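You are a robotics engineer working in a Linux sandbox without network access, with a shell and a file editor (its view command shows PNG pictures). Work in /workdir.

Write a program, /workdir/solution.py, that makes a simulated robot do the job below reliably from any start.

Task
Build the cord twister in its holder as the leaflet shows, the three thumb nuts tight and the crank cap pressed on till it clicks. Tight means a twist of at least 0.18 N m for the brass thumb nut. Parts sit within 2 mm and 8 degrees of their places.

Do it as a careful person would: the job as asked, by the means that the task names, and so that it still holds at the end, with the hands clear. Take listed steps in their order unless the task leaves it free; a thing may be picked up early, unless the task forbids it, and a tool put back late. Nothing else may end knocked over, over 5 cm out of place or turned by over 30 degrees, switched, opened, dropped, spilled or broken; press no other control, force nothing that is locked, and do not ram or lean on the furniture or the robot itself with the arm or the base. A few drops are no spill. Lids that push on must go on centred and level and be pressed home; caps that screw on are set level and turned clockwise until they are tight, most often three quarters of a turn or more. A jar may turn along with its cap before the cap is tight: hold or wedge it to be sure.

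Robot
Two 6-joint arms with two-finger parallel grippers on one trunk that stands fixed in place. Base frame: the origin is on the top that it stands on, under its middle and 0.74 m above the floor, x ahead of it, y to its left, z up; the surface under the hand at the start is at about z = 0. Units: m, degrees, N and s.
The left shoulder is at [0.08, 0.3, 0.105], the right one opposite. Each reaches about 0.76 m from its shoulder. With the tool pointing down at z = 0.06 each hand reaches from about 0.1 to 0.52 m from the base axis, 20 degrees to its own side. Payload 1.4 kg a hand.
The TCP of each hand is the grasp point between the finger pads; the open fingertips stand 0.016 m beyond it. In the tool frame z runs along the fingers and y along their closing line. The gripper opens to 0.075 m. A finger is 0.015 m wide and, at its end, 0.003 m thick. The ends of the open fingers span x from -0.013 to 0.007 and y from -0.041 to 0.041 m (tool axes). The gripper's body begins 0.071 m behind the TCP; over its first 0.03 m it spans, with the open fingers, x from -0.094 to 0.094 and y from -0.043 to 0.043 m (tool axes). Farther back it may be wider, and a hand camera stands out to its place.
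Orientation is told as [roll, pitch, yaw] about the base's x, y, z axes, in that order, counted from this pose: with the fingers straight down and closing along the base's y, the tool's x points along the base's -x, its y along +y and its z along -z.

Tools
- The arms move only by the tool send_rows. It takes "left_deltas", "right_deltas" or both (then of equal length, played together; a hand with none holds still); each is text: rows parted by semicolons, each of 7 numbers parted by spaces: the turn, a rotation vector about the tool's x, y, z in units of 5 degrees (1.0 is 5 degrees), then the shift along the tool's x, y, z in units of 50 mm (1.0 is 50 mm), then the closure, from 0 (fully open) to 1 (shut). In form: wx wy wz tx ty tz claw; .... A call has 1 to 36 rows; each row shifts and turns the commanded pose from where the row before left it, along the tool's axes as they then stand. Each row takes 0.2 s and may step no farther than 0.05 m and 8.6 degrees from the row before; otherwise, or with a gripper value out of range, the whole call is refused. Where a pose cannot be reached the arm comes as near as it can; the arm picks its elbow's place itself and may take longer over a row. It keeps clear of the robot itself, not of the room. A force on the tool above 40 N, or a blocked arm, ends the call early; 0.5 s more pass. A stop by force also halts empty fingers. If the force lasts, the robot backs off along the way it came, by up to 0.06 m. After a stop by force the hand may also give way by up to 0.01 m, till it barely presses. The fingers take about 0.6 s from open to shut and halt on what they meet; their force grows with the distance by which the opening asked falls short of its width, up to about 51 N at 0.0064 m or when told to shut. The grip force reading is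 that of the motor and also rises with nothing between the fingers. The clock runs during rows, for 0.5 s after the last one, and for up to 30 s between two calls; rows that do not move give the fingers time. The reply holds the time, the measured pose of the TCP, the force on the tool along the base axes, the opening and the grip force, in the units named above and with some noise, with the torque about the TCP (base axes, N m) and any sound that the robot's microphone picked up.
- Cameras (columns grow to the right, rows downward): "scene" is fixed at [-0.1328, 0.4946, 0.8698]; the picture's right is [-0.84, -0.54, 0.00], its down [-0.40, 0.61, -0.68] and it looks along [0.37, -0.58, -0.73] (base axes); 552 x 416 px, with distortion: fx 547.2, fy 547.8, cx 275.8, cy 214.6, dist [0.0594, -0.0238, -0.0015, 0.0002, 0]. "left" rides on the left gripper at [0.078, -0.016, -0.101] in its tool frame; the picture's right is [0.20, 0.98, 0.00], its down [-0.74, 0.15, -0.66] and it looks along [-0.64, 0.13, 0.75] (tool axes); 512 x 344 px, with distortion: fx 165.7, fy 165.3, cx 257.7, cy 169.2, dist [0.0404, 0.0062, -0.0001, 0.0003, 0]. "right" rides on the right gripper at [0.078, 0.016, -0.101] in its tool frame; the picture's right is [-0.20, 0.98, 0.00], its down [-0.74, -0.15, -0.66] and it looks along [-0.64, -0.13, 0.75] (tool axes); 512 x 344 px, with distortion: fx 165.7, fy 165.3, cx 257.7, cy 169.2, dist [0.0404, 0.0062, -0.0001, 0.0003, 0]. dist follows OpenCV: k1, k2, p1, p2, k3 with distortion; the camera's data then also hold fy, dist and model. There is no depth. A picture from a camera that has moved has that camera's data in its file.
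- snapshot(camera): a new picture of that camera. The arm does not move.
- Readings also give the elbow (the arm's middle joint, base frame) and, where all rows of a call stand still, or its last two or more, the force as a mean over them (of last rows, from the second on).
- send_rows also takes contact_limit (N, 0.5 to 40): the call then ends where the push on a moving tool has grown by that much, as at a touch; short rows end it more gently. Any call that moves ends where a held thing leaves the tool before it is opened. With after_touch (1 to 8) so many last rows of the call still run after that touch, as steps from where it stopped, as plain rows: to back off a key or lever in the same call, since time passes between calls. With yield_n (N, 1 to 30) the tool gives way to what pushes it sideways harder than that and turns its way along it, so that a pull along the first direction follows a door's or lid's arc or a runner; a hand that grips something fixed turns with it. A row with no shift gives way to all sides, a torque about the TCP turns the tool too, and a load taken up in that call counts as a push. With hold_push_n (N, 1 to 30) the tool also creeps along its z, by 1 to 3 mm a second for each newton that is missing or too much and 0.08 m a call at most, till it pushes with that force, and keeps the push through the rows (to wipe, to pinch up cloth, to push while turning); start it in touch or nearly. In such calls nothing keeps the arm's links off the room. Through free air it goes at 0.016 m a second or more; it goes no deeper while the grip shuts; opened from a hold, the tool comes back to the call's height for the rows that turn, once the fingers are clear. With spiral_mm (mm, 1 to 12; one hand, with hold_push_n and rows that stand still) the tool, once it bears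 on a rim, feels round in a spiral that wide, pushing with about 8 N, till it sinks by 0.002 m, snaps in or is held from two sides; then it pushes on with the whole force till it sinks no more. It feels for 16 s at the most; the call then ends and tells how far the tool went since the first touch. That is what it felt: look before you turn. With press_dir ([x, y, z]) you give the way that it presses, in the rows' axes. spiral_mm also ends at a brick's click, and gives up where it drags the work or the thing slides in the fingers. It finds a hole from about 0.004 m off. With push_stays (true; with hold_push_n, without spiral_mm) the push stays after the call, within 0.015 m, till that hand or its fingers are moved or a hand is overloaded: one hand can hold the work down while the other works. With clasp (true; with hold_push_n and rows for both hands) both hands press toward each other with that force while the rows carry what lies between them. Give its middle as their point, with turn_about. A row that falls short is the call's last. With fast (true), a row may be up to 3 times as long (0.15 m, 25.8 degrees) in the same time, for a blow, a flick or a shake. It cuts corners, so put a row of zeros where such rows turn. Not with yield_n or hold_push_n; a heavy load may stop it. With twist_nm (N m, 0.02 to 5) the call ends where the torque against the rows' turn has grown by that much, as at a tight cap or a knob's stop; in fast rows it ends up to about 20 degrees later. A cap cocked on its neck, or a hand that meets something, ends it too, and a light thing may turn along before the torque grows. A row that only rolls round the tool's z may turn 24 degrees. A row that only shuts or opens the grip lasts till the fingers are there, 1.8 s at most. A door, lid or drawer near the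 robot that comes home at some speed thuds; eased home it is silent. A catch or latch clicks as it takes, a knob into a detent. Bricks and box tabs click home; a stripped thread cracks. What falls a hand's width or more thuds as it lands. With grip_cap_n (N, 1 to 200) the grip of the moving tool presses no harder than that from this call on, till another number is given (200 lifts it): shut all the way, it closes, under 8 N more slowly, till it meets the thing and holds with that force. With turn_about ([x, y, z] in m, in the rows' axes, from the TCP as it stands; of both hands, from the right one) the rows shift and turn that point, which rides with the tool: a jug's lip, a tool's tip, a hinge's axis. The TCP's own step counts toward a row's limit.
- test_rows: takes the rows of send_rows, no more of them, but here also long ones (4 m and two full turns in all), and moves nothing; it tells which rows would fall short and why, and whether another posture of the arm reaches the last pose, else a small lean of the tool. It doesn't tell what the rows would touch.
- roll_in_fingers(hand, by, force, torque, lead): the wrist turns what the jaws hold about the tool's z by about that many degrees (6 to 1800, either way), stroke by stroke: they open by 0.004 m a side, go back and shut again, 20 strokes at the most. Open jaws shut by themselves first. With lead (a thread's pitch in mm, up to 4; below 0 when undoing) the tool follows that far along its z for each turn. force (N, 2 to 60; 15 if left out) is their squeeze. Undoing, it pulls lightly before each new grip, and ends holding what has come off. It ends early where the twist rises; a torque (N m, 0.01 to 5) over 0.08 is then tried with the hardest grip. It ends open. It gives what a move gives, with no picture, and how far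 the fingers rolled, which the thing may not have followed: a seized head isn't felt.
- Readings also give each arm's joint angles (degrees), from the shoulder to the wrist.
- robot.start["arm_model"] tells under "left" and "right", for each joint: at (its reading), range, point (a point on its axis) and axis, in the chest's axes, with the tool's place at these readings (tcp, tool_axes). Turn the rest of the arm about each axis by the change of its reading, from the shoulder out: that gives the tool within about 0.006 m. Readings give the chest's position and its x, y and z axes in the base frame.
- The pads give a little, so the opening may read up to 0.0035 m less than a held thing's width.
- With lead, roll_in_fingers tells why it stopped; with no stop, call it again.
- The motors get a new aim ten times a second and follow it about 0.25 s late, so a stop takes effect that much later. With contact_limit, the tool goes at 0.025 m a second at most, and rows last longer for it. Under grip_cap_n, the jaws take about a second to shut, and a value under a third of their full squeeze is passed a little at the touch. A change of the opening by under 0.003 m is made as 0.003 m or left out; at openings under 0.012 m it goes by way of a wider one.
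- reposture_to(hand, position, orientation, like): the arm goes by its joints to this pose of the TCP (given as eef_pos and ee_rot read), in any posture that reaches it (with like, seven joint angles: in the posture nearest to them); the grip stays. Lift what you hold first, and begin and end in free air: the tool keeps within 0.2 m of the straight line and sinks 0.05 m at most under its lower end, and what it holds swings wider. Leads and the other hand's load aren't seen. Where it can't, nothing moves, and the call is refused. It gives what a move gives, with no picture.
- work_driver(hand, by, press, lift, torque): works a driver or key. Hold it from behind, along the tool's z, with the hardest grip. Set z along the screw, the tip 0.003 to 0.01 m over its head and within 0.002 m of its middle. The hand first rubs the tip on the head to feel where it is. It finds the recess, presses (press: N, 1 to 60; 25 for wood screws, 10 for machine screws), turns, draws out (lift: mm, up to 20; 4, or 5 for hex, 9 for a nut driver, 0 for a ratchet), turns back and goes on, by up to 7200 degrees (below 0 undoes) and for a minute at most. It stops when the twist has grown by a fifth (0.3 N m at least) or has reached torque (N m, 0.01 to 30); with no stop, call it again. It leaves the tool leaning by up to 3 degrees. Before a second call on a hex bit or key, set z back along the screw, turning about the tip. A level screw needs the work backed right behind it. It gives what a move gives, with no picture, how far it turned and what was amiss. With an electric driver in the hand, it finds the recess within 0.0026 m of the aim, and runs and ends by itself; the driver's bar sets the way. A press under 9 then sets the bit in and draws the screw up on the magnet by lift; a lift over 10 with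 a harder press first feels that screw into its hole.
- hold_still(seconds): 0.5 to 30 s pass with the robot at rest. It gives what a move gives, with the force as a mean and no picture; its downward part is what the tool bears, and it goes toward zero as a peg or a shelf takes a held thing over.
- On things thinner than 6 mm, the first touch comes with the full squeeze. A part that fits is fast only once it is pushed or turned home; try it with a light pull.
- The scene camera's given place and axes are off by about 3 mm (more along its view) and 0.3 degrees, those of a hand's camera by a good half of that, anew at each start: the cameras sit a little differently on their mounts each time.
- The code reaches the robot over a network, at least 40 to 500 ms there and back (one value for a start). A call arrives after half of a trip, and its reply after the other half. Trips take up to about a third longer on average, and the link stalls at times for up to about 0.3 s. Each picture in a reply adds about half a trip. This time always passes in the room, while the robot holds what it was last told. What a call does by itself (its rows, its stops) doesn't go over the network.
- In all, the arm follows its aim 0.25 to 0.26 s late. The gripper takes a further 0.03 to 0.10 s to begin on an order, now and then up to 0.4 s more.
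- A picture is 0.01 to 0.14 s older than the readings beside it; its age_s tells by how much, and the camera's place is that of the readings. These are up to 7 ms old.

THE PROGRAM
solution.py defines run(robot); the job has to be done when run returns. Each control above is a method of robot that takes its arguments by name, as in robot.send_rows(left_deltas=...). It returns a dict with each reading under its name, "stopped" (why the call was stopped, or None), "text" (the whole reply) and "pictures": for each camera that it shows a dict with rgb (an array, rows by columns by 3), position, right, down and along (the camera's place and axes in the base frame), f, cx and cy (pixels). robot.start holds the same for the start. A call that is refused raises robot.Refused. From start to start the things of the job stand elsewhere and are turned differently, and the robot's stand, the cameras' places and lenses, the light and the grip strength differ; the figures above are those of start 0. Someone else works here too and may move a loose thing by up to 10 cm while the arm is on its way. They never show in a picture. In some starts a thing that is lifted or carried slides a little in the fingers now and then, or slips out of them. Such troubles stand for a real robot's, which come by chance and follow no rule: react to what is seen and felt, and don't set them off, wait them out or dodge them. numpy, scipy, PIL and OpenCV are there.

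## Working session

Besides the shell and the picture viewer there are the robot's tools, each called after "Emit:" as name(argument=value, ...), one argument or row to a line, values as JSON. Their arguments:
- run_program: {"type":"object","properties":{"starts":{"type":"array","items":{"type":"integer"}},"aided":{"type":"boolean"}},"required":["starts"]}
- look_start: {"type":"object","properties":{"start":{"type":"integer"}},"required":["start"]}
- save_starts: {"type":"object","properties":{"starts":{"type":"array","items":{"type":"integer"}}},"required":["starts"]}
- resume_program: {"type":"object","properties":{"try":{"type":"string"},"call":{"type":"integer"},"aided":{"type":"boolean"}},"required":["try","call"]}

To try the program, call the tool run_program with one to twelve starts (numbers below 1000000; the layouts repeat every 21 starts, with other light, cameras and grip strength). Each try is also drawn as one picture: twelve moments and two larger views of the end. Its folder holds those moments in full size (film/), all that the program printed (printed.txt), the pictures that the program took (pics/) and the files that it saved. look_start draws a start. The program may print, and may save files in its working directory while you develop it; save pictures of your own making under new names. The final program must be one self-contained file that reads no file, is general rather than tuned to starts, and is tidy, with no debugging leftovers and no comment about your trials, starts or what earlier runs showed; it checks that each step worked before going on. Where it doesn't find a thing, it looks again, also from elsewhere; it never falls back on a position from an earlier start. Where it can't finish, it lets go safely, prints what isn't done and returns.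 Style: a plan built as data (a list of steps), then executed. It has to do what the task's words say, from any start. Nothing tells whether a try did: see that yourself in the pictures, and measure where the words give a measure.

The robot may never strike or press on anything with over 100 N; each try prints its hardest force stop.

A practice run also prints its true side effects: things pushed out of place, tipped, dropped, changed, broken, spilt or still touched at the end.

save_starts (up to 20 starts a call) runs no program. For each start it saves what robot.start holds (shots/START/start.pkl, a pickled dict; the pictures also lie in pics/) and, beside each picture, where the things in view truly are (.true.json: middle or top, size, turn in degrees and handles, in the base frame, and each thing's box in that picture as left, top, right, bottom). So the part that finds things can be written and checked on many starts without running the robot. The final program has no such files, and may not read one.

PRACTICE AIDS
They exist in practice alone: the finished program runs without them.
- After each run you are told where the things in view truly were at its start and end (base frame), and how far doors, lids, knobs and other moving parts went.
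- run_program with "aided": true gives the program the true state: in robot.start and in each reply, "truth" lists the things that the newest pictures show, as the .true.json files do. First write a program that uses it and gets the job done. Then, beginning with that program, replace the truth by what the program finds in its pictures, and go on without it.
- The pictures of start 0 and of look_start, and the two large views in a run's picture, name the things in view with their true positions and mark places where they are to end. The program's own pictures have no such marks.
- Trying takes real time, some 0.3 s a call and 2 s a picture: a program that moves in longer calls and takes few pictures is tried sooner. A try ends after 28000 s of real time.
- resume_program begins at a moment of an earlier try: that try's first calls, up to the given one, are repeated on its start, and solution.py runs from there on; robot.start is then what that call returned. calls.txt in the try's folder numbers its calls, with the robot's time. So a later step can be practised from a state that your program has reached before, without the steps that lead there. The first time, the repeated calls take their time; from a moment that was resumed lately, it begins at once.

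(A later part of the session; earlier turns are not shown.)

```bash
cd /workdir; cat src/a_geom.py src/b_camera.py src/c_calib.py
```

```text
import functools
import math
from dataclasses import dataclass, field, replace

import cv2
import numpy as np
import scipy.sparse.csgraph
from scipy import ndimage, sparse, spatial
from scipy.spatial.transform import Rotation

cv2.setNumThreads(1)

# ---------------------------------------------------------------- geometry

MM = 0.001
DEG = math.pi / 180
EX, EY, UP = np.eye(3)
TOOL_DOWN = np.diag([-1.0, 1.0, -1.0])


def norm(v):
    return np.linalg.norm(v, axis=-1)


def unit(v):
    v = np.asarray(v, float)
    return v / np.maximum(norm(v), 1e-12)[..., None]


def dot(a, b):
    return (a * b).sum(-1)


def wrap(angle, period=2 * math.pi):
    return (angle + period / 2) % period - period / 2


def heading(angle):
    angle = np.asarray(angle, float)
    return np.stack([np.cos(angle), np.sin(angle), 0 * angle], -1)


def angle_between(a, b):
    return np.arccos(np.clip(dot(unit(a), unit(b)), -1, 1))


def turn(rotvec):
    return Rotation.from_rotvec(np.array(rotvec, float)).as_matrix()


def turn_vector(matrix):
    return Rotation.from_matrix(matrix).as_rotvec()


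def axis_turn(axis, angle):
    """Rotation matrices about the x, y or z axis (0, 1, 2) for any array of angles."""
    c, s = np.cos(angle), np.sin(angle)
    i, j = (axis + 1) % 3, (axis + 2) % 3
    m = np.zeros(np.shape(angle) + (3, 3))
    m[..., axis, axis] = 1
    m[..., i, i] = m[..., j, j] = c
    m[..., j, i], m[..., i, j] = s, -s
    return m


def shortest_turn(a, b):
    """The smallest rotation that takes direction a to direction b."""
    axis = np.cross(a, b)
    if norm(axis) < 1e-9:
        axis = np.cross(a, EX if abs(a[0]) < 0.9 else EY)
    return turn(unit(axis) * angle_between(a, b))


def pose(rotation=None, position=(0, 0, 0)):
    """Homogeneous 4 x 4 matrices from rotations and positions."""
    rotation = np.eye(3) if rotation is None else np.asarray(rotation)
    position = np.asarray(position, float)
    m = np.zeros(np.broadcast_shapes(rotation.shape[:-2], position.shape[:-1]) + (4, 4))
    m[..., :3, :3], m[..., :3, 3], m[..., 3, 3] = rotation, position, 1
    return m


def inverse(m):
    back = np.swapaxes(m[..., :3, :3], -1, -2)
    return pose(back, -(back @ m[..., :3, 3:])[..., 0])


def place(m, points):
    """Points of a body carried to one or many poses."""
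    points = np.asarray(points, float)
    if points.ndim == 1:
        return m[..., :3, :3] @ points + m[..., :3, 3]
    return points @ np.swapaxes(m[..., :3, :3], -1, -2) + m[..., None, :3, 3]


def shifted(m, shift):
    return pose(m[..., :3, :3], m[..., :3, 3] + shift)


def nudged(m, step):
    """A pose shifted by step[:3] and turned about its own origin by step[3:], in base axes."""
    return pose(turn(step[3:]) @ m[:3, :3], m[:3, 3] + step[:3])


def difference(a, b):
    """The step that nudges pose b into pose a."""
    rotation = a[..., :3, :3] @ np.swapaxes(b[..., :3, :3], -1, -2)
    return np.concatenate([a[..., :3, 3] - b[..., :3, 3], turn_vector(rotation)], -1)


def turned_about(m, point, rotvec):
    rotation = turn(rotvec)
    return pose(rotation, point - rotation @ point) @ m


def flat_pose(x, y, yaw, z=0.0):
    return pose(axis_turn(2, yaw), (x, y, z))


def yaw_of(m):
    return math.atan2(m[1, 0], m[0, 0])


def tool_rotation(azimuth, lean, bank=0.0):
    """Fingers down with the camera behind them, leaning forward along the azimuth, then sideways."""
    return axis_turn(2, azimuth) @ axis_turn(0, bank) @ axis_turn(1, -np.asarray(lean)) @ TOOL_DOWN


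# ---------------------------------------------------------------- kinematics

BASE_X, BASE_Y = 0.06, 0.3
SHOULDER = np.array([0.02, 0.0, 0.105])
UPPER_ARM = 0.264
FOREARM = np.array([0.245, 0.0, 0.06])
WRIST = 0.074
WRIST_TO_TCP = np.array([0.044, 0.0, 0.1663])
LINK_MASSES = (1.5, 1.0, 0.47, 0.4, 0.7)


def chain(q):
    """Tool pose and joint centres (shoulder, elbow, wrist pitch, wrist cross) over the arm's foot."""
    q = np.asarray(q, float)
    swing = axis_turn(2, q[..., 0])
    upper = swing @ axis_turn(1, q[..., 1])
    fore = upper @ axis_turn(1, q[..., 2] - math.pi / 2)
    wrist = fore @ axis_turn(1, q[..., 3] - math.pi / 2)
    hand = wrist @ axis_turn(0, q[..., 4]) @ axis_turn(2, q[..., 5]) @ TOOL_DOWN
    shoulder = swing @ SHOULDER
    elbow = shoulder + upper[..., 2] * UPPER_ARM
    pitch = elbow + fore @ FOREARM
    cross = pitch - wrist[..., 2] * WRIST
    return pose(hand, cross + hand @ WRIST_TO_TCP), np.stack([shoulder, elbow, pitch, cross], -2)


def solve_chain(tool):
    """Joint angles, elbow up, for tool poses over the arm's foot; NaN out of reach."""
    cross = place(tool, -WRIST_TO_TCP)
    q1 = np.arctan2(cross[..., 1], cross[..., 0])
    m = axis_turn(2, -q1) @ tool[..., :3, :3] @ TOOL_DOWN
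    slope = np.arctan2(m[..., 0, 2], m[..., 2, 2])
    q5 = -np.arcsin(np.clip(m[..., 1, 2], -1, 1))
    q6 = np.arctan2(m[..., 1, 0], m[..., 1, 1])
    out = np.hypot(cross[..., 0], cross[..., 1]) + WRIST * np.sin(slope) - SHOULDER[0]
    high = cross[..., 2] + WRIST * np.cos(slope) - SHOULDER[2]
    fore = norm(FOREARM)
    with np.errstate(invalid="ignore"):
        bend = np.arccos((out ** 2 + high ** 2 - UPPER_ARM ** 2 - fore ** 2) / (2 * UPPER_ARM * fore))
    q2 = np.arctan2(out, high) - np.arctan2(fore * np.sin(bend), UPPER_ARM + fore * np.cos(bend))
    q3 = bend + math.atan2(FOREARM[2], FOREARM[0])
    return np.stack([q1, q2, q3, slope + math.pi - q2 - q3, q5, q6], -1)


def joint_axes(q):
    """A point on each joint's axis, the axes, and the tool pose."""
    tool, centres = chain(q)
    level = heading(q[..., 0] + math.pi / 2)
    across = unit(np.cross(level, centres[..., 2, :] - centres[..., 3, :]))
    axes = np.stack([UP + 0 * level, level, level, level, across, -tool[..., :3, 2]], -2)
    points = np.concatenate([0 * centres[..., :1, :], centres, centres[..., 3:, :]], -2)
    return points, axes, tool


def gravity_torques(q):
    points, axes, tool = joint_axes(np.asarray(q, float))
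    p = np.moveaxis(points, -2, 0)
    middles = [(p[1] + p[2]) / 2, (p[2] + p[3]) / 2, (p[3] + p[4]) / 2, p[4], place(tool, (-0.035, 0, -0.11))]
    torques = np.zeros(np.shape(q))
    for link, (mass, middle) in enumerate(zip(LINK_MASSES, middles)):
        moment = dot(axes, np.cross(middle[..., None, :] - points, -9.81 * mass * UP))
        torques[..., :link + 2] += moment[..., :link + 2]
    return torques


# ---------------------------------------------------------------- pictures

class View:
    """One picture, its lens and the best estimate of where it was taken from."""

    def __init__(self, picture, arm=None):
        self.rgb = np.ascontiguousarray(picture["rgb"])
        self.focal = np.array([picture["f"], picture.get("fy", picture["f"])], float)
        self.middle = np.array([picture["cx"], picture["cy"]], float)
        self.dist = np.array(picture.get("dist", np.zeros(5)), float)
        self.size = np.array(self.rgb.shape[1::-1])
        self.pose, self.arm, self.arm_solids = np.eye(4), arm, np.zeros((0, 16))
        self.open = np.ones(self.rgb.shape[:2], bool)

    def white(self):
        """The colour of a well lit grey thing in this picture."""
        return self.arm.tint * np.percentile(self.rgb[::3, ::3, 1][self.open[::3, ::3]], 75)

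    @property
    def eye(self):
        return self.pose[:3, 3]

    def blocks(self, solids):
        """Solids that may hide things in this picture: the given ones, and the arms as they then stood."""
        return np.concatenate([solids, self.arm_solids])

    def local(self, points):
        return (np.asarray(points, float) - self.eye) @ self.pose[:3, :3]

    def project(self, points):
        c = self.local(points)
        depth = np.maximum(c[..., 2], 1e-4)
        x, y = np.clip(c[..., 0] / depth, -3, 3), np.clip(c[..., 1] / depth, -3, 3)
        k1, k2, p1, p2, k3 = self.dist
        r = x * x + y * y
        gain = 1 + np.minimum(r, 4 if k2 >= 0 else 1) * (k1 + np.minimum(r, 4 if k2 >= 0 else 1) * (k2 + r * k3))
        u = x * gain + 2 * p1 * x * y + p2 * (r + 2 * x * x)
        v = y * gain + p1 * (r + 2 * y * y) + 2 * p2 * x * y
        return np.stack([u, v], -1) * self.focal + self.middle

    def slopes(self, pixels):
        """Undistorted x/z and y/z of pixels."""
        pixels = np.asarray(pixels, float)
        lens = np.array([[self.focal[0], 0, self.middle[0]], [0, self.focal[1], self.middle[1]], [0, 0, 1]])
        stop = (cv2.TERM_CRITERIA_COUNT, 12, 0)
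        flat = cv2.undistortPointsIter(pixels.reshape(-1, 1, 2), lens, self.dist, None, None, stop)
        return flat.reshape(pixels.shape)

    def rays(self, pixels):
        slopes = self.slopes(pixels)
        return unit(np.concatenate([slopes, np.ones_like(slopes[..., :1])], -1) @ self.pose[:3, :3].T)

    def on_level(self, pixels, height):
        rays = self.rays(pixels)
        return self.eye + rays * (height - self.eye[2]) / rays[..., 2:]

    def shows(self, pixels, margin=2):
        """Whether pixels lie in the picture and off the hand's own fingers."""
        inside = ((pixels >= margin) & (pixels <= self.size - 1 - margin)).all(-1)
        at = np.clip(np.rint(pixels).astype(int), 0, self.size - 1)
        return inside & self.open[at[..., 1], at[..., 0]]

    def gradient(self, points):
        """How the pixels of points move as the points do: (n, 2, 3)."""
        moved = self.project(points[:, None] + 1e-5 * np.eye(4, 3))
        return (moved[:, :3] - moved[:, 3:]).transpose(0, 2, 1) / 1e-5


def sample(image, pixels):
    """Image values at an array of pixels."""
    flat = np.asarray(pixels, np.float32).reshape(-1, 2)
    if not len(flat):
        return np.zeros(pixels.shape[:-1] + image.shape[2:], np.float32)
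    grid = np.resize(flat, (-(-len(flat) // 256), 256, 2))
    values = cv2.remap(image, grid, None, cv2.INTER_LINEAR, borderMode=cv2.BORDER_REPLICATE).astype(np.float32)
    return values.reshape((-1,) + image.shape[2:])[:len(flat)].reshape(pixels.shape[:-1] + image.shape[2:])


def level_grid(x_range, y_range, step, height=0.0):
    x, y = np.meshgrid(np.arange(*x_range, step), np.arange(*y_range, step), indexing="ij")
    return np.stack([x, y, np.full_like(x, height)], -1)


def edge_equations(view, points, tangents, tolerance, favour):
    """Looks across each model edge point for the picture's edge.

    favour gives, for the colours on both sides of a place, how much that looks like the edge sought. The result is
    weighted equations, rows @ (shift of each point) = misses, and for each point how well an edge lies on it.
    """
    pixels, slope = view.project(points), view.gradient(points)
    along = unit(np.einsum("nab,nb->na", slope, tangents))
    normals = np.stack([-along[:, 1], along[:, 0]], 1)
    reach = max(1.5, 2.5 * tolerance)
    steps = np.arange(-2 * math.ceil(reach) - 4, 2 * math.ceil(reach) + 5) * 0.5
    lines = pixels[:, None] + steps[:, None] * normals[:, None] + np.array([-0.8, 0, 0.8])[:, None, None, None] * along[:, None]
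    profile = sample(view.rgb, lines).mean(0)
    strength = norm(profile[:, 4:] - profile[:, :-4] + profile[:, 3:-1] - profile[:, 1:-3])
    peaks = (strength[:, 1:-1] >= strength[:, :-2]) & (strength[:, 1:-1] > strength[:, 2:])
    merit = peaks * favour(profile[:, :-6], profile[:, 6:])
    best = (merit * np.sqrt(strength[:, 1:-1]) * np.exp(-0.5 * (steps[3:-3] / reach) ** 2)).argmax(1)
    rows = np.arange(len(points))
    before, top, after = (strength[rows, best + k] for k in range(3))
    offsets = steps[3 + best] + 0.25 * np.clip((before - after) / np.minimum(before - 2 * top + after, -1e-6), -1, 1)
    clear = view.shows(pixels + offsets[:, None] * normals)
    support = clear * merit[rows, best] * np.clip((top - 8) / 25, 0, 1) / (1 + (offsets / tolerance / 1.5) ** 2)
    weight = np.sqrt(support / (1 + (offsets / tolerance / 1.5) ** 2)) / 0.5
    return np.einsum("na,nab->nb", normals, slope) * weight[:, None], offsets * weight, support


def darkening(left, right):
    return np.clip((left - right)[..., :2].sum(-1) / 20, 0, 1)


def circle(radius, count, middle=(0, 0, 0)):
    """Points and counter-clockwise tangents of a level circle."""
    angles = (np.arange(count) + 0.5) * 2 * math.pi / count
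    return np.asarray(middle) + radius * heading(angles), heading(angles + math.pi / 2)


def polyline(corners, spacing):
    """Points and tangents along straight pieces."""
    points, tangents = [], []
    for a, b in zip(np.asarray(corners, float), np.asarray(corners, float)[1:]):
        count = max(1, round(norm(b - a) / spacing))
        points.append(a + (np.arange(count)[:, None] + 0.5) / count * (b - a))
        tangents.append(np.tile(unit(b - a), (count, 1)))
    return np.concatenate(points), np.concatenate(tangents)


def joined(pieces):
    return tuple(np.concatenate(column) for column in zip(*pieces))


# ---------------------------------------------------------------- where an arm truly is

CAMERA_TURN = {"right": (-0.51518, -0.63271, 1.68977), "left": (-0.5997, -0.48825, 1.3037)}


class Body:
    """Turns an arm's readings into true poses and back.

    The errors are joint offsets, a shifted and tilted foot, a shifted camera mount and joints that
    bend under gravity. All are fitted from the pictures at each start.
    """

    SPREAD = np.concatenate([np.array([1, 1.5, 1.5, 4, 3, 4]) * DEG, [15 * MM] * 3, [1.5 * DEG] * 3,
                             [2.5 * MM] * 3, [0.06 * DEG] * 3, np.array([0.01, 0.03, 0.08, 0.3, 0.8, 1]) * DEG])
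    PLAY = np.array([0.14, 0.03, 0.03, 0.1, 0.1, 0.08]) * DEG

    def __init__(self, side, start):
        self.side = side
        self.sign = 1 if side == "right" else -1
        self.foot = np.array([BASE_X, -self.sign * BASE_Y, 0.0])
        ranges = np.radians(np.array(start["arm_model"][side]["range"])[[0, 1, 3, 4, 5, 6]])
        ranges[4] -= math.pi / 2
        self.limits = np.sort(ranges * np.array([self.sign, 1, 1, 1, -self.sign, -self.sign])[:, None])
        self.told_mount = pose(turn(CAMERA_TURN[side]), (0.0776, self.sign * 0.016, -0.1012))
        self.errors = np.zeros(len(self.SPREAD))

    def read_pose(self, reply):
        angles = Rotation.from_euler("xyz", reply[self.side + "_ee_rot"], degrees=True)
        return pose(angles.as_matrix() @ TOOL_DOWN, reply[self.side + "_eef_pos"])

    def told_pose(self, q):
        return shifted(chain(q)[0], self.foot)

    def told_joints(self, tool):
        return solve_chain(shifted(tool, -self.foot))

    def parts(self, q, errors=None):
        e = self.errors if errors is None else errors
        bend = e[:6] + e[18:24] * gravity_torques(q)
        return pose(turn(e[9:12]), self.foot + e[6:9]), bend, nudged(self.told_mount, e[12:18])

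    @property
    def mount(self):
        return nudged(self.told_mount, self.errors[12:18])

    def true_chain(self, q):
        foot, bend, _ = self.parts(q)
        tool, centres = chain(q + bend)
        return foot @ tool, place(foot, centres)

    def true_pose(self, q):
        return self.true_chain(q)[0]

    def camera(self, q, errors=None):
        foot, bend, mount = self.parts(q, errors)
        return foot @ chain(q + bend)[0] @ mount

    def doubt(self, q):
        """The covariance of the camera's pose that the joints' play leaves."""
        slopes = difference(self.camera(q + np.diag(self.PLAY)), self.camera(q))
        return slopes.T @ slopes + np.diag(np.repeat((0.4 * MM, 0.05 * DEG), 3) ** 2)

    def joints(self, tool):
        """The readings at which the tool truly has the given poses; NaN out of reach."""
        q = solve_chain(inverse(self.parts(np.zeros(6))[0]) @ tool)
        return q - self.parts(q - self.errors[:6])[1]

    def slack(self, q):
        """How far joints are from their nearest limit; negative beyond it or out of reach."""
        room = np.minimum(q - self.limits[:, 0], self.limits[:, 1] - q).min(-1)
        return np.nan_to_num(room, nan=-1.0)


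def feature_tracks(views):
    """Corners seen in three or more views: rows of (view, point), their pixels, and the points."""
    finder = cv2.SIFT_create(900, contrastThreshold=0.015, enable_precise_upscale=True)
    found = []
    for view in views:
        keys, codes = finder.detectAndCompute(cv2.cvtColor(view.rgb, cv2.COLOR_RGB2GRAY), view.open.astype(np.uint8))
        small = [i for i, key in enumerate(keys) if key.size < 12]
        pixels = np.array([keys[i].pt for i in small]).reshape(-1, 2)
        codes = np.sqrt(codes[small] / codes[small].sum(1, keepdims=True)) if len(small) > 20 else None
        found.append((pixels, codes))
    first = np.cumsum([0] + [len(pixels) for pixels, _ in found])
    rays = [view.rays(pixels) if len(pixels) else np.zeros((0, 3)) for view, (pixels, _) in zip(views, found)]
    links = [np.zeros((0, 2), int)]
    for i, (a, (a_pixels, a_codes)) in enumerate(zip(views, found)):
        for j, (b, (b_pixels, b_codes)) in enumerate(zip(views[:i], found)):
            if a_codes is None or b_codes is None:
                continue
            unlike = 1 - a_codes @ b_codes.T
            nearest = unlike.argmin(1)
            two = np.partition(unlike, 1, axis=1)[:, :2]
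            plane = unit(np.cross(b.eye - a.eye, rays[i]))
            pairs = np.flatnonzero((two[:, 0] < 0.62 * two[:, 1]) & (unlike.argmin(0)[nearest] == np.arange(len(two)))
                                   & (np.abs(dot(plane, rays[j][nearest])) < 0.22))
            if len(pairs) < 13:
                continue
            _, agree = cv2.findEssentialMat(a.slopes(a_pixels[pairs]), b.slopes(b_pixels[nearest[pairs]]),
                                            np.eye(3), cv2.RANSAC, 0.999, 0.006)
            if agree is not None and agree.sum() >= 11:
                pairs = pairs[agree[:, 0] > 0]
                links.append(np.stack([first[i] + pairs, first[j] + nearest[pairs]], 1))
    links = np.concatenate(links)
    graph = sparse.coo_matrix((np.ones(len(links)), links.T), shape=(first[-1],) * 2)
    group = sparse.csgraph.connected_components(graph, directed=False)[1]
    owner = np.repeat(np.arange(len(views)), np.diff(first))
    all_rays, all_pixels = np.concatenate(rays), np.concatenate([pixels for pixels, _ in found])
    eyes = np.array([view.eye for view in views])
    rows, points = [], []
    for label in np.flatnonzero(np.bincount(group) >= 3):
        members = np.flatnonzero(group == label)
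        point, firmness = meeting_point(eyes[owner[members]], all_rays[members])
        sight = point - eyes[owner[members]]
        if (len(set(owner[members])) == len(members) and firmness > 0.004 and norm(sight).min() > 0.05
                and angle_between(sight, all_rays[members]).max() < 0.2):
            rows += [(owner[m], len(points), m) for m in members]
            points.append(point)
    rows = np.array(rows, int).reshape(-1, 3)
    return rows[:, :2], all_pixels[rows[:, 2]], np.array(points).reshape(-1, 3)


def meeting_point(eyes, rays):
    across = np.eye(3) - rays[:, :, None] * rays[:, None, :]
    total = across.sum(0)
    point = np.linalg.solve(total + 1e-9 * np.eye(3), np.einsum("nij,nj->i", across, eyes))
    return point, np.linalg.eigvalsh(total)[0] / len(rays)


class Survey:
    """Bundle adjustment of both arms' errors from features shared by the pictures and from known edges."""

    PLAY = np.array([0.4 * MM] * 3 + [0.08 * DEG] * 3)

    def __init__(self, bodies, views):
        self.bodies, self.views = bodies, views
        self.rows, self.pixels, self.points = feature_tracks(views)
        self.extra = np.zeros((len(views), 6))

    def pose_views(self):
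        """Sets the views' poses from the unknowns; gives how the poses move with them."""
        count = len(Body.SPREAD)
        link = np.zeros((len(self.views), 6, count * len(self.bodies) + self.extra.size))
        link[:, :, -self.extra.size:] = np.eye(self.extra.size).reshape(-1, 6, self.extra.size)
        for b, body in enumerate(self.bodies):
            own = [i for i, view in enumerate(self.views) if view.arm is body]
            q = np.array([self.views[i].q for i in own])
            poses = body.camera(q)
            for k, step in enumerate(np.eye(count) * 1e-5):
                link[own, :, b * count + k] = difference(body.camera(q, body.errors + step), poses) / 1e-5
            for i, camera in zip(own, poses):
                self.views[i].pose = nudged(camera, self.extra[i])
        return link.reshape(self.extra.size, -1)

    def adjust(self, tolerances, edge_terms=None):
        """One Gauss-Newton step for each outlier tolerance (pixels)."""
        size = self.extra.size
        spread = np.concatenate([Body.SPREAD] * len(self.bodies) + [self.PLAY] * len(self.views))
        which, point = self.rows.T
        for tolerance in tolerances:
            link = self.pose_views()
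            miss, slope = np.zeros((len(which), 2)), np.zeros((len(which), 2, 3))
            for i, view in enumerate(self.views):
                own = which == i
                miss[own] = self.pixels[own] - view.project(self.points[point[own]])
                slope[own] = view.gradient(self.points[point[own]])
            weight = 1 / (0.5 * np.sqrt(1 + dot(miss, miss) / tolerance ** 2))
            miss, slope = miss * weight[:, None], slope * weight[:, None, None]
            sight = self.points[point] - np.array([view.eye for view in self.views])[which]
            on_view = np.concatenate([-slope, np.cross(slope, sight[:, None])], 2)
            by_view = sparse.bsr_matrix((on_view, which, np.arange(len(which) + 1)), shape=(miss.size, size))
            by_point = sparse.bsr_matrix((slope, point, np.arange(len(which) + 1)), shape=(miss.size, self.points.size))
            blocks = np.tile(np.eye(3) * 100.0, (len(self.points), 1, 1))
            np.add.at(blocks, point, slope.transpose(0, 2, 1) @ slope)
            loose = sparse.bsr_matrix((np.linalg.inv(blocks), np.arange(len(blocks)), np.arange(len(blocks) + 1)))
            mixed, pull = by_view.T @ by_point, by_point.T @ miss.ravel()
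            firm = (by_view.T @ by_view - mixed @ loose @ mixed.T).toarray()
            push = by_view.T @ miss.ravel() - mixed @ (loose @ pull)
            for i, view in enumerate(self.views if edge_terms else []):
                rows, misses = edge_terms(view, tolerance)
                firm[6 * i:6 * i + 6, 6 * i:6 * i + 6] += rows.T @ rows
                push[6 * i:6 * i + 6] += rows.T @ misses
            now = np.concatenate([body.errors for body in self.bodies] + [self.extra.ravel()])
            step = np.linalg.solve(link.T @ firm @ link + np.diag(spread ** -2), link.T @ push - now / spread ** 2)
            for body, change in zip(self.bodies, step[:-size].reshape(len(self.bodies), -1)):
                body.errors = body.errors + change
            self.extra += step[-size:].reshape(-1, 6)
            self.points += (loose @ (pull - mixed.T @ (link @ step))).reshape(-1, 3)
        self.pose_views()

    def carry(self, motion):
        """Moves the whole solution rigidly."""
        for body in self.bodies:
            foot = motion @ body.parts(np.zeros(6))[0]
            body.errors[6:12] = difference(foot, pose(position=body.foot))
        self.points = place(motion, self.points)
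        self.pose_views()
```

```bash
cd /workdir; cat src/d_shapes.py src/e_arm.py
```

```text
# ---------------------------------------------------------------- keeping clear of things

WORLD = np.eye(4)


def block(frame, x, y, z, radius=0):
    """A solid given by its ranges (mm) in a frame, grown sideways by a radius."""
    ranges = np.array([x, y, z], float) * MM
    back = inverse(frame @ pose(position=ranges.mean(1)))
    return np.concatenate([back[:3].ravel(), np.ptp(ranges, axis=1) / 2, [radius * MM]])


def post(frame, radius, z, at=(0, 0)):
    return block(frame, [at[0]] * 2, [at[1]] * 2, z, radius)


def rod(a, b, radius):
    return post(pose(shortest_turn(UP, b - a), a), radius, (-radius / 2, norm(b - a) / MM + radius / 2))


def solid_depth(solids, local):
    x, y, z = (np.abs(local[k]) - solids[..., 12 + k] for k in range(3))
    side = np.sqrt(np.maximum(x, 0) ** 2 + np.maximum(y, 0) ** 2) + np.minimum(np.maximum(x, y), 0) - solids[..., 15]
    return np.sqrt(np.maximum(side, 0) ** 2 + np.maximum(z, 0) ** 2) + np.minimum(np.maximum(side, z), 0)


def signed_distance(solids, points):
    """Distances of points (..., 3) from each of the solids; negative inside."""
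    solids, points = np.reshape(solids, (-1, 16)).astype(np.float32), np.asarray(points, np.float32)
    flat = points.reshape(-1, 3)
    local = [flat @ solids[:, 4 * k:4 * k + 3].T + solids[:, 4 * k + 3] for k in range(3)]
    return solid_depth(solids, local).reshape(points.shape[:-1] + (len(solids),))


class Cloud:
    """Points on a moving body, each with the room that it wants around it."""

    FAR = 0.03

    def __init__(self, points, pads=0.0):
        rows = np.c_[points, np.broadcast_to(pads, len(points))]
        rows = np.resize(rows, (32 * -(-len(rows) // 32), 4))
        rows = rows[spatial.cKDTree(rows[:, :3], leafsize=4).indices].reshape(32, -1, 4).astype(np.float32)
        self.points, self.pads = rows[..., :3], rows[..., 3]
        nearest = norm(self.points - self.points.mean(1, keepdims=True)).argmin(1)
        self.middles = self.points[np.arange(32), nearest]
        self.radii = (norm(self.points - self.middles[:, None]) + self.pads).max(1)

    def clearance(self, poses, solids):
        """The least distance to the solids at each pose, up to FAR."""
        poses, solids = np.reshape(poses, (-1, 4, 4)).astype(np.float32), np.reshape(solids, (-1, 16)).astype(np.float32)
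        least = np.full(len(poses), self.FAR)
        for first in range(0, len(poses), 64):
            some = poses[first:first + 64]
            rough = signed_distance(solids, place(some, self.middles))
            bound = rough.min((1, 2), initial=self.FAR)
            which, group, solid = np.nonzero(rough - self.radii[:, None] < bound[:, None, None])
            frames = solids[solid, :12].reshape(-1, 3, 4) @ some[which]
            local = frames[..., :3] @ self.points[group].transpose(0, 2, 1) + frames[..., 3:]
            fine = solid_depth(solids[solid, None], local.transpose(1, 0, 2)) - self.pads[group]
            np.minimum.at(least, first + which, fine.min(1, initial=self.FAR))
        return least


def frustum(first, second):
    """Corners (2, 2, 2, 3) between two level rectangles, each given as z, x range and y range in mm."""
    return np.array([[[(x, y, z) for y in ys] for x in xs] for z, xs, ys in (first, second)], float) * MM


def skin(corners, spacing):
    """Points on the faces of a frustum."""
    counts = [2 + int(norm(np.diff(corners, axis=k)).max() / (spacing * MM)) for k in range(3)]
    blends = [np.linspace((1, 0), (0, 1), count) for count in counts]
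    points = np.einsum("ia,jb,kc,abcx->ijkx", *blends, corners)
    outer = np.ones(counts, bool)
    outer[1:-1, 1:-1, 1:-1] = False
    return points[outer]


FINGER = ((16, -6.5, 7.5, 2.5), (-1, -17.5, 8, 4.5), (-12, -27, 8, 6.5), (-29, -37, 8, 13),
          (-41, -52, 8.5, 18), (-53, -96, 9, 24), (-70, -96, 9, 26))
OPEN = 0.075


def hand_pieces(opening, sign):
    """The hand as frustums in the tool frame, each with its sampling step (mm)."""
    half, pieces = opening / 2 / MM, []
    for side in (1, -1):
        levels = [(z, (back, front), (side * half, side * (half + thick))) for z, back, front, thick in FINGER]
        pieces += [(frustum(a, b), step) for a, b, step in zip(levels, levels[1:], (4, 4, 6, 8, 12, 14))]
    for x, y, z in (((-98, 12), (-46, 46), (-92, -60)), ((-76, -12), (-32, 32), (-205, -92)),
                    ((58, 96), (16 * sign - 20, 16 * sign + 20), (-124, -84)), ((-12, 70), (-12, 20), (-135, -100))):
        pieces.append((frustum((z[0], x, y), (z[1], x, y)), 16))
    return pieces


@functools.lru_cache(maxsize=None)
def hand_cloud(opening_mm, sign):
    skins = [(skin(corners, step), (step - 4) * 0.4 * MM) for corners, step in hand_pieces(opening_mm * MM, sign)]
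    return Cloud(*joined([(points, np.full(len(points), pad)) for points, pad in skins]))


def cover_up(view, outlines, margin):
    """Marks the pixels behind convex point sets as showing nothing of the table."""
    mask = np.zeros(view.open.shape, np.uint8)
    for points in outlines:
        ahead = points[view.local(points)[:, 2] > 0.012]
        if len(ahead) > 2:
            cv2.fillConvexPoly(mask, cv2.convexHull(np.rint(view.project(ahead)).astype(np.int32)), 1)
    view.open &= cv2.dilate(mask, np.ones((2 * margin + 1,) * 2, np.uint8)) == 0


def first_hits(solids, eye, points):
    """Where the sight lines to points first enter each solid: 0 at the eye, 1 at the point, else infinite."""
    solids = np.reshape(solids, (-1, 16))
    frames, radius = solids[:, :12].reshape(-1, 3, 4), solids[:, 15]
    start = frames[:, :, :3] @ eye + frames[:, :, 3]
    way = ((points - eye) @ frames[:, :, :3].reshape(-1, 3).T).reshape(len(points), len(solids), 3) + 1e-12
    spread = (solids[:, 12:15] + radius[:, None] * (1, 1, 0)) / np.abs(way)
    enter, leave = (-start / way - spread).max(-1), (-start / way + spread).min(-1)
    square = dot(way[..., :2], way[..., :2])
    middle = -dot(start[:, :2], way[..., :2]) / square
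    outer = norm(solids[:, 12:14]) + radius
    half = np.sqrt(np.maximum(middle ** 2 - (dot(start[:, :2], start[:, :2]) - outer ** 2) / square, 0))
    enter, leave = np.maximum(enter, middle - half), np.minimum(leave, middle + half)
    return np.where((enter < leave) & (enter > 0), enter, np.inf)


def in_sight(solids, eye, points, depth=0.3 * MM):
    """Whether no solid lies more than a small depth before the points."""
    return (1 - first_hits(solids, eye, points).min(1, initial=np.inf)) * norm(points - eye) < depth


def hand_solids(tool, opening, sign):
    ranges = [np.stack([corners.min((0, 1, 2)), corners.max((0, 1, 2))], 1) for corners, _ in hand_pieces(opening, sign)]
    return [block(tool, *(sides / MM)) for sides in ranges]


def segment_gap(points, a, b):
    """Distances of points (n, k, 3) from segments (n, 3)."""
    way, offset = (b - a)[:, None], points - a[:, None]
    return norm(offset - way * np.clip(dot(offset, way) / dot(way, way), 0, 1)[..., None])


def carried(solids, frames):
    """Solids of a body, carried to one or many poses."""
    moved = solids[:, :12].reshape(-1, 3, 4) @ inverse(frames)[..., None, :, :]
    moved = moved.reshape(moved.shape[:-2] + (12,))
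    return np.concatenate([moved, np.broadcast_to(solids[:, 12:], moved.shape[:-1] + (4,))], -1)


def floor_height(solids, points):
    """The height of the highest solid over or under each point."""
    eye = np.array([0.3, 0, 100.0])
    return eye[2] * (1 - first_hits(solids, eye, points * (1, 1, 0)).min(1).clip(0, 1))


# ---------------------------------------------------------------- moving an arm

class Trouble(Exception):
    """Something went otherwise than planned; the step may be tried again."""


ROW_SHIFT, ROW_TURN = 0.05, 5 * DEG
STIFFNESS = np.array([80.0, 80, 80, 10, 10, 10])


def between(a, b, shift=0.01, angle=4 * DEG):
    """Poses on the straight way from a to b, without a."""
    step = difference(b, a)
    count = max(1, math.ceil(norm(step[:3]) / shift), math.ceil(norm(step[3:]) / angle))
    return np.array([nudged(a, step * (k + 1) / count) for k in range(count)])


def joint_steps(a, b, angle=3 * DEG):
    return np.linspace(a, b, 2 + int(np.abs(b - a).max() / angle))[1:]


class Arm(Body):
    """An arm's readings, the pose it was last told to take, and its basic moves."""

    def __init__(self, robot, side):
        super().__init__(side, robot.start)
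        self.limits[2, 0] = 25 * DEG
        self.robot, self.claw, self.trim = robot, 0.0, np.zeros(3)
        self.random = np.random.default_rng(1)
        self.note(robot.start)
        self.command = self.read

    def note(self, reply):
        self.read = self.read_pose(reply)
        self.q = self.told_joints(self.read)
        self.opening = reply[self.side + "_opening"]
        self.force = np.array(reply[self.side + "_ft_force"])
        self.reply = reply

    @property
    def tool(self):
        return self.true_pose(self.q)

    def play(self, told_poses, **options):
        """Sends poses, in the terms of the readings, as rows. Gives why it stopped early, if it did."""
        for first in range(0, len(told_poses), 36):
            rows = []
            for told in told_poses[first:first + 36]:
                step = inverse(self.command) @ told
                rows.append([*turn_vector(step[:3, :3]) / ROW_TURN, *step[:3, 3] / ROW_SHIFT, self.claw])
                self.command = told
            text = ";".join(" ".join(f"{value:.5f}" for value in row) for row in rows)
            self.note(self.robot.send_rows(**{self.side + "_deltas": text}, **options))
            if self.reply["stopped"] or "out of reach" in self.reply["text"]:
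                self.command = self.read
                return self.reply["stopped"] or "out of reach"
        return None

    def move(self, told_poses):
        stopped = self.play(told_poses)
        if stopped:
            raise Trouble(f"the {self.side} arm was stopped: {stopped}")

    def follow(self, corners, rest=0):
        """Moves through joint positions in rows as long as allowed."""
        q, told = self.told_joints(self.command), [self.command]
        fine = self.told_pose(np.concatenate([joint_steps(a, b, 0.5 * DEG) for a, b in zip([q, *corners], corners)]))
        for here, beyond in zip(fine, fine[1:]):
            step = difference(beyond, told[-1])
            if norm(step[:3]) > 0.042 or norm(step[3:]) > 8 * DEG:
                told.append(here)
        self.move(told[1:] + [fine[-1]] * (1 + rest))
        self.trim = np.zeros(3)

    def aim(self, tool, push=(0, 0, 0), point=(0, 0, 0), twist=0.0):
        """The pose to ask for so that the soft joints rest at a true pose while a point of the tool pushes and twists."""
        q = self.joints(shifted(tool, self.trim))
        points, axes, told = joint_axes(q)
        q = q + dot(axes, np.cross(place(told, point) - points, push) + twist * UP) / STIFFNESS
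        if self.slack(q) < 0:
            raise Trouble(f"out of the {self.side} arm's reach")
        return self.told_pose(q)

    def glide(self, tool, stride=8 * MM, rest=0, **load):
        """Moves straight to a true pose."""
        goal = self.aim(tool, **load)
        self.move([*between(self.command, goal, stride), *[goal] * rest])

    def settle(self, tool, within=0.8 * MM, point=(0, 0, 0), tries=3):
        """Moves to a true pose and makes up for the joints' friction until a point of the tool is there."""
        self.glide(tool, rest=1)
        for _ in range(tries):
            miss = place(tool, point) - place(self.tool, point)
            if norm(miss) < within:
                break
            self.trim = self.trim + 0.7 * miss
            self.glide(tool)

    def set_jaws(self, opening, **options):
        self.claw = 1 - min(opening, OPEN) / OPEN
        return self.play([self.command], **options)

    def look(self):
        view = View(self.robot.snapshot(camera=self.side)["pictures"][self.side], self)
        view.q, view.pose = self.q, self.mount
        cover_up(view, [skin(corners, 10) for corners, _ in hand_pieces(self.opening, self.sign)[:-2]], 4)
        view.pose = self.camera(self.q)
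        return view

    def solids(self):
        tool, (shoulder, elbow, pitch, cross) = self.true_chain(self.q)
        return hand_solids(tool, self.opening, self.sign) + [rod(shoulder, elbow, 50), rod(elbow, pitch, 50), rod(pitch, cross, 45)]

    def clearance(self, q, solids, opening=None, load=None):
        """The room around the arm, its hand and a load (a cloud in the tool frame) at joint positions."""
        q = np.reshape(q, (-1, 6))
        tool, centres = self.true_chain(q)
        hand = hand_cloud(round((self.opening if opening is None else opening) / MM), self.sign)
        shares = np.linspace(0, 1, 7)[:, None]
        links = np.concatenate([centres[:, k, None] * (1 - shares) + centres[:, k + 1, None] * shares for k in (1, 2)], 1)
        own = segment_gap(place(tool, hand.middles), centres[:, 0], centres[:, 1]) - hand.radii - 0.03
        room = [hand.clearance(tool, solids), signed_distance(solids, links).min((1, 2)) - 0.045, own.min(1)]
        return np.min(room + ([load.clearance(tool, solids)] if load else []), 0)

    def effort(self, q, start=None):
        return norm((q - (self.q if start is None else start)) * (1.5, 1.5, 1.5, 1, 1, 0.6))

    def route(self, goal, solids, load=None, margin=14 * MM):
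        """Joint positions to pass on a clear way to a goal: straight if possible, else lifted or round about."""
        ends = np.array([self.q, goal])
        end_room = self.clearance(ends, solids, load=load)
        lift = np.array([0, -1, 0, 0, 0, 0]) * DEG
        ways = [[self.q + a * lift, goal + b * lift] for a in (0, 6, 13, 22, 35) for b in (0, 6, 13, 22, 35)]
        ways.sort(key=lambda way: self.effort(way[0]) + self.effort(way[1], goal))
        for _ in range(120):
            middle = ends.mean(0) + lift * self.random.uniform(5, 50) + self.random.normal(0, 18 * DEG, 6)
            ways.append([self.q + lift * self.random.uniform(0, 12), middle, goal + lift * self.random.uniform(0, 12)])
        for way in ways:
            corners = np.clip(way + [goal], self.limits[:, 0] + DEG, self.limits[:, 1] - DEG)
            q = np.concatenate([joint_steps(a, b, 2 * DEG) for a, b in zip([self.q, *corners], corners)])
            wanted = np.minimum(margin, (end_room - MM + 0.04 * self.effort(q[:, None], ends)).min(1))
            if all((self.clearance(q[k::4], solids, load=load) >= wanted[k::4]).all() for k in range(min(4, len(q)))):
                return corners
        raise Trouble(f"no clear way for the {self.side} arm")

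    def viewpoints(self, target, distances, elevations, count=4000):
        """Reachable joint positions from which the camera shows a point, clear of the fingers; and the eyes."""
        draw = self.random.uniform
        back = (axis_turn(2, draw(0, 2 * math.pi, count)) @ axis_turn(1, math.pi / 2 - np.radians(draw(*elevations, count))))
        off_middle = axis_turn(0, np.radians(draw(-30, -17, count))) @ axis_turn(1, np.radians(draw(-15, 15, count)))
        rotation = back @ TOOL_DOWN @ axis_turn(2, draw(0, 2 * math.pi, count)) @ off_middle
        eyes = target + back[:, :, 2] * draw(*distances, (count, 1))
        q = self.joints(pose(rotation, eyes) @ inverse(self.mount))
        reached = self.slack(q) > 4 * DEG
        return q[reached], eyes[reached]
```

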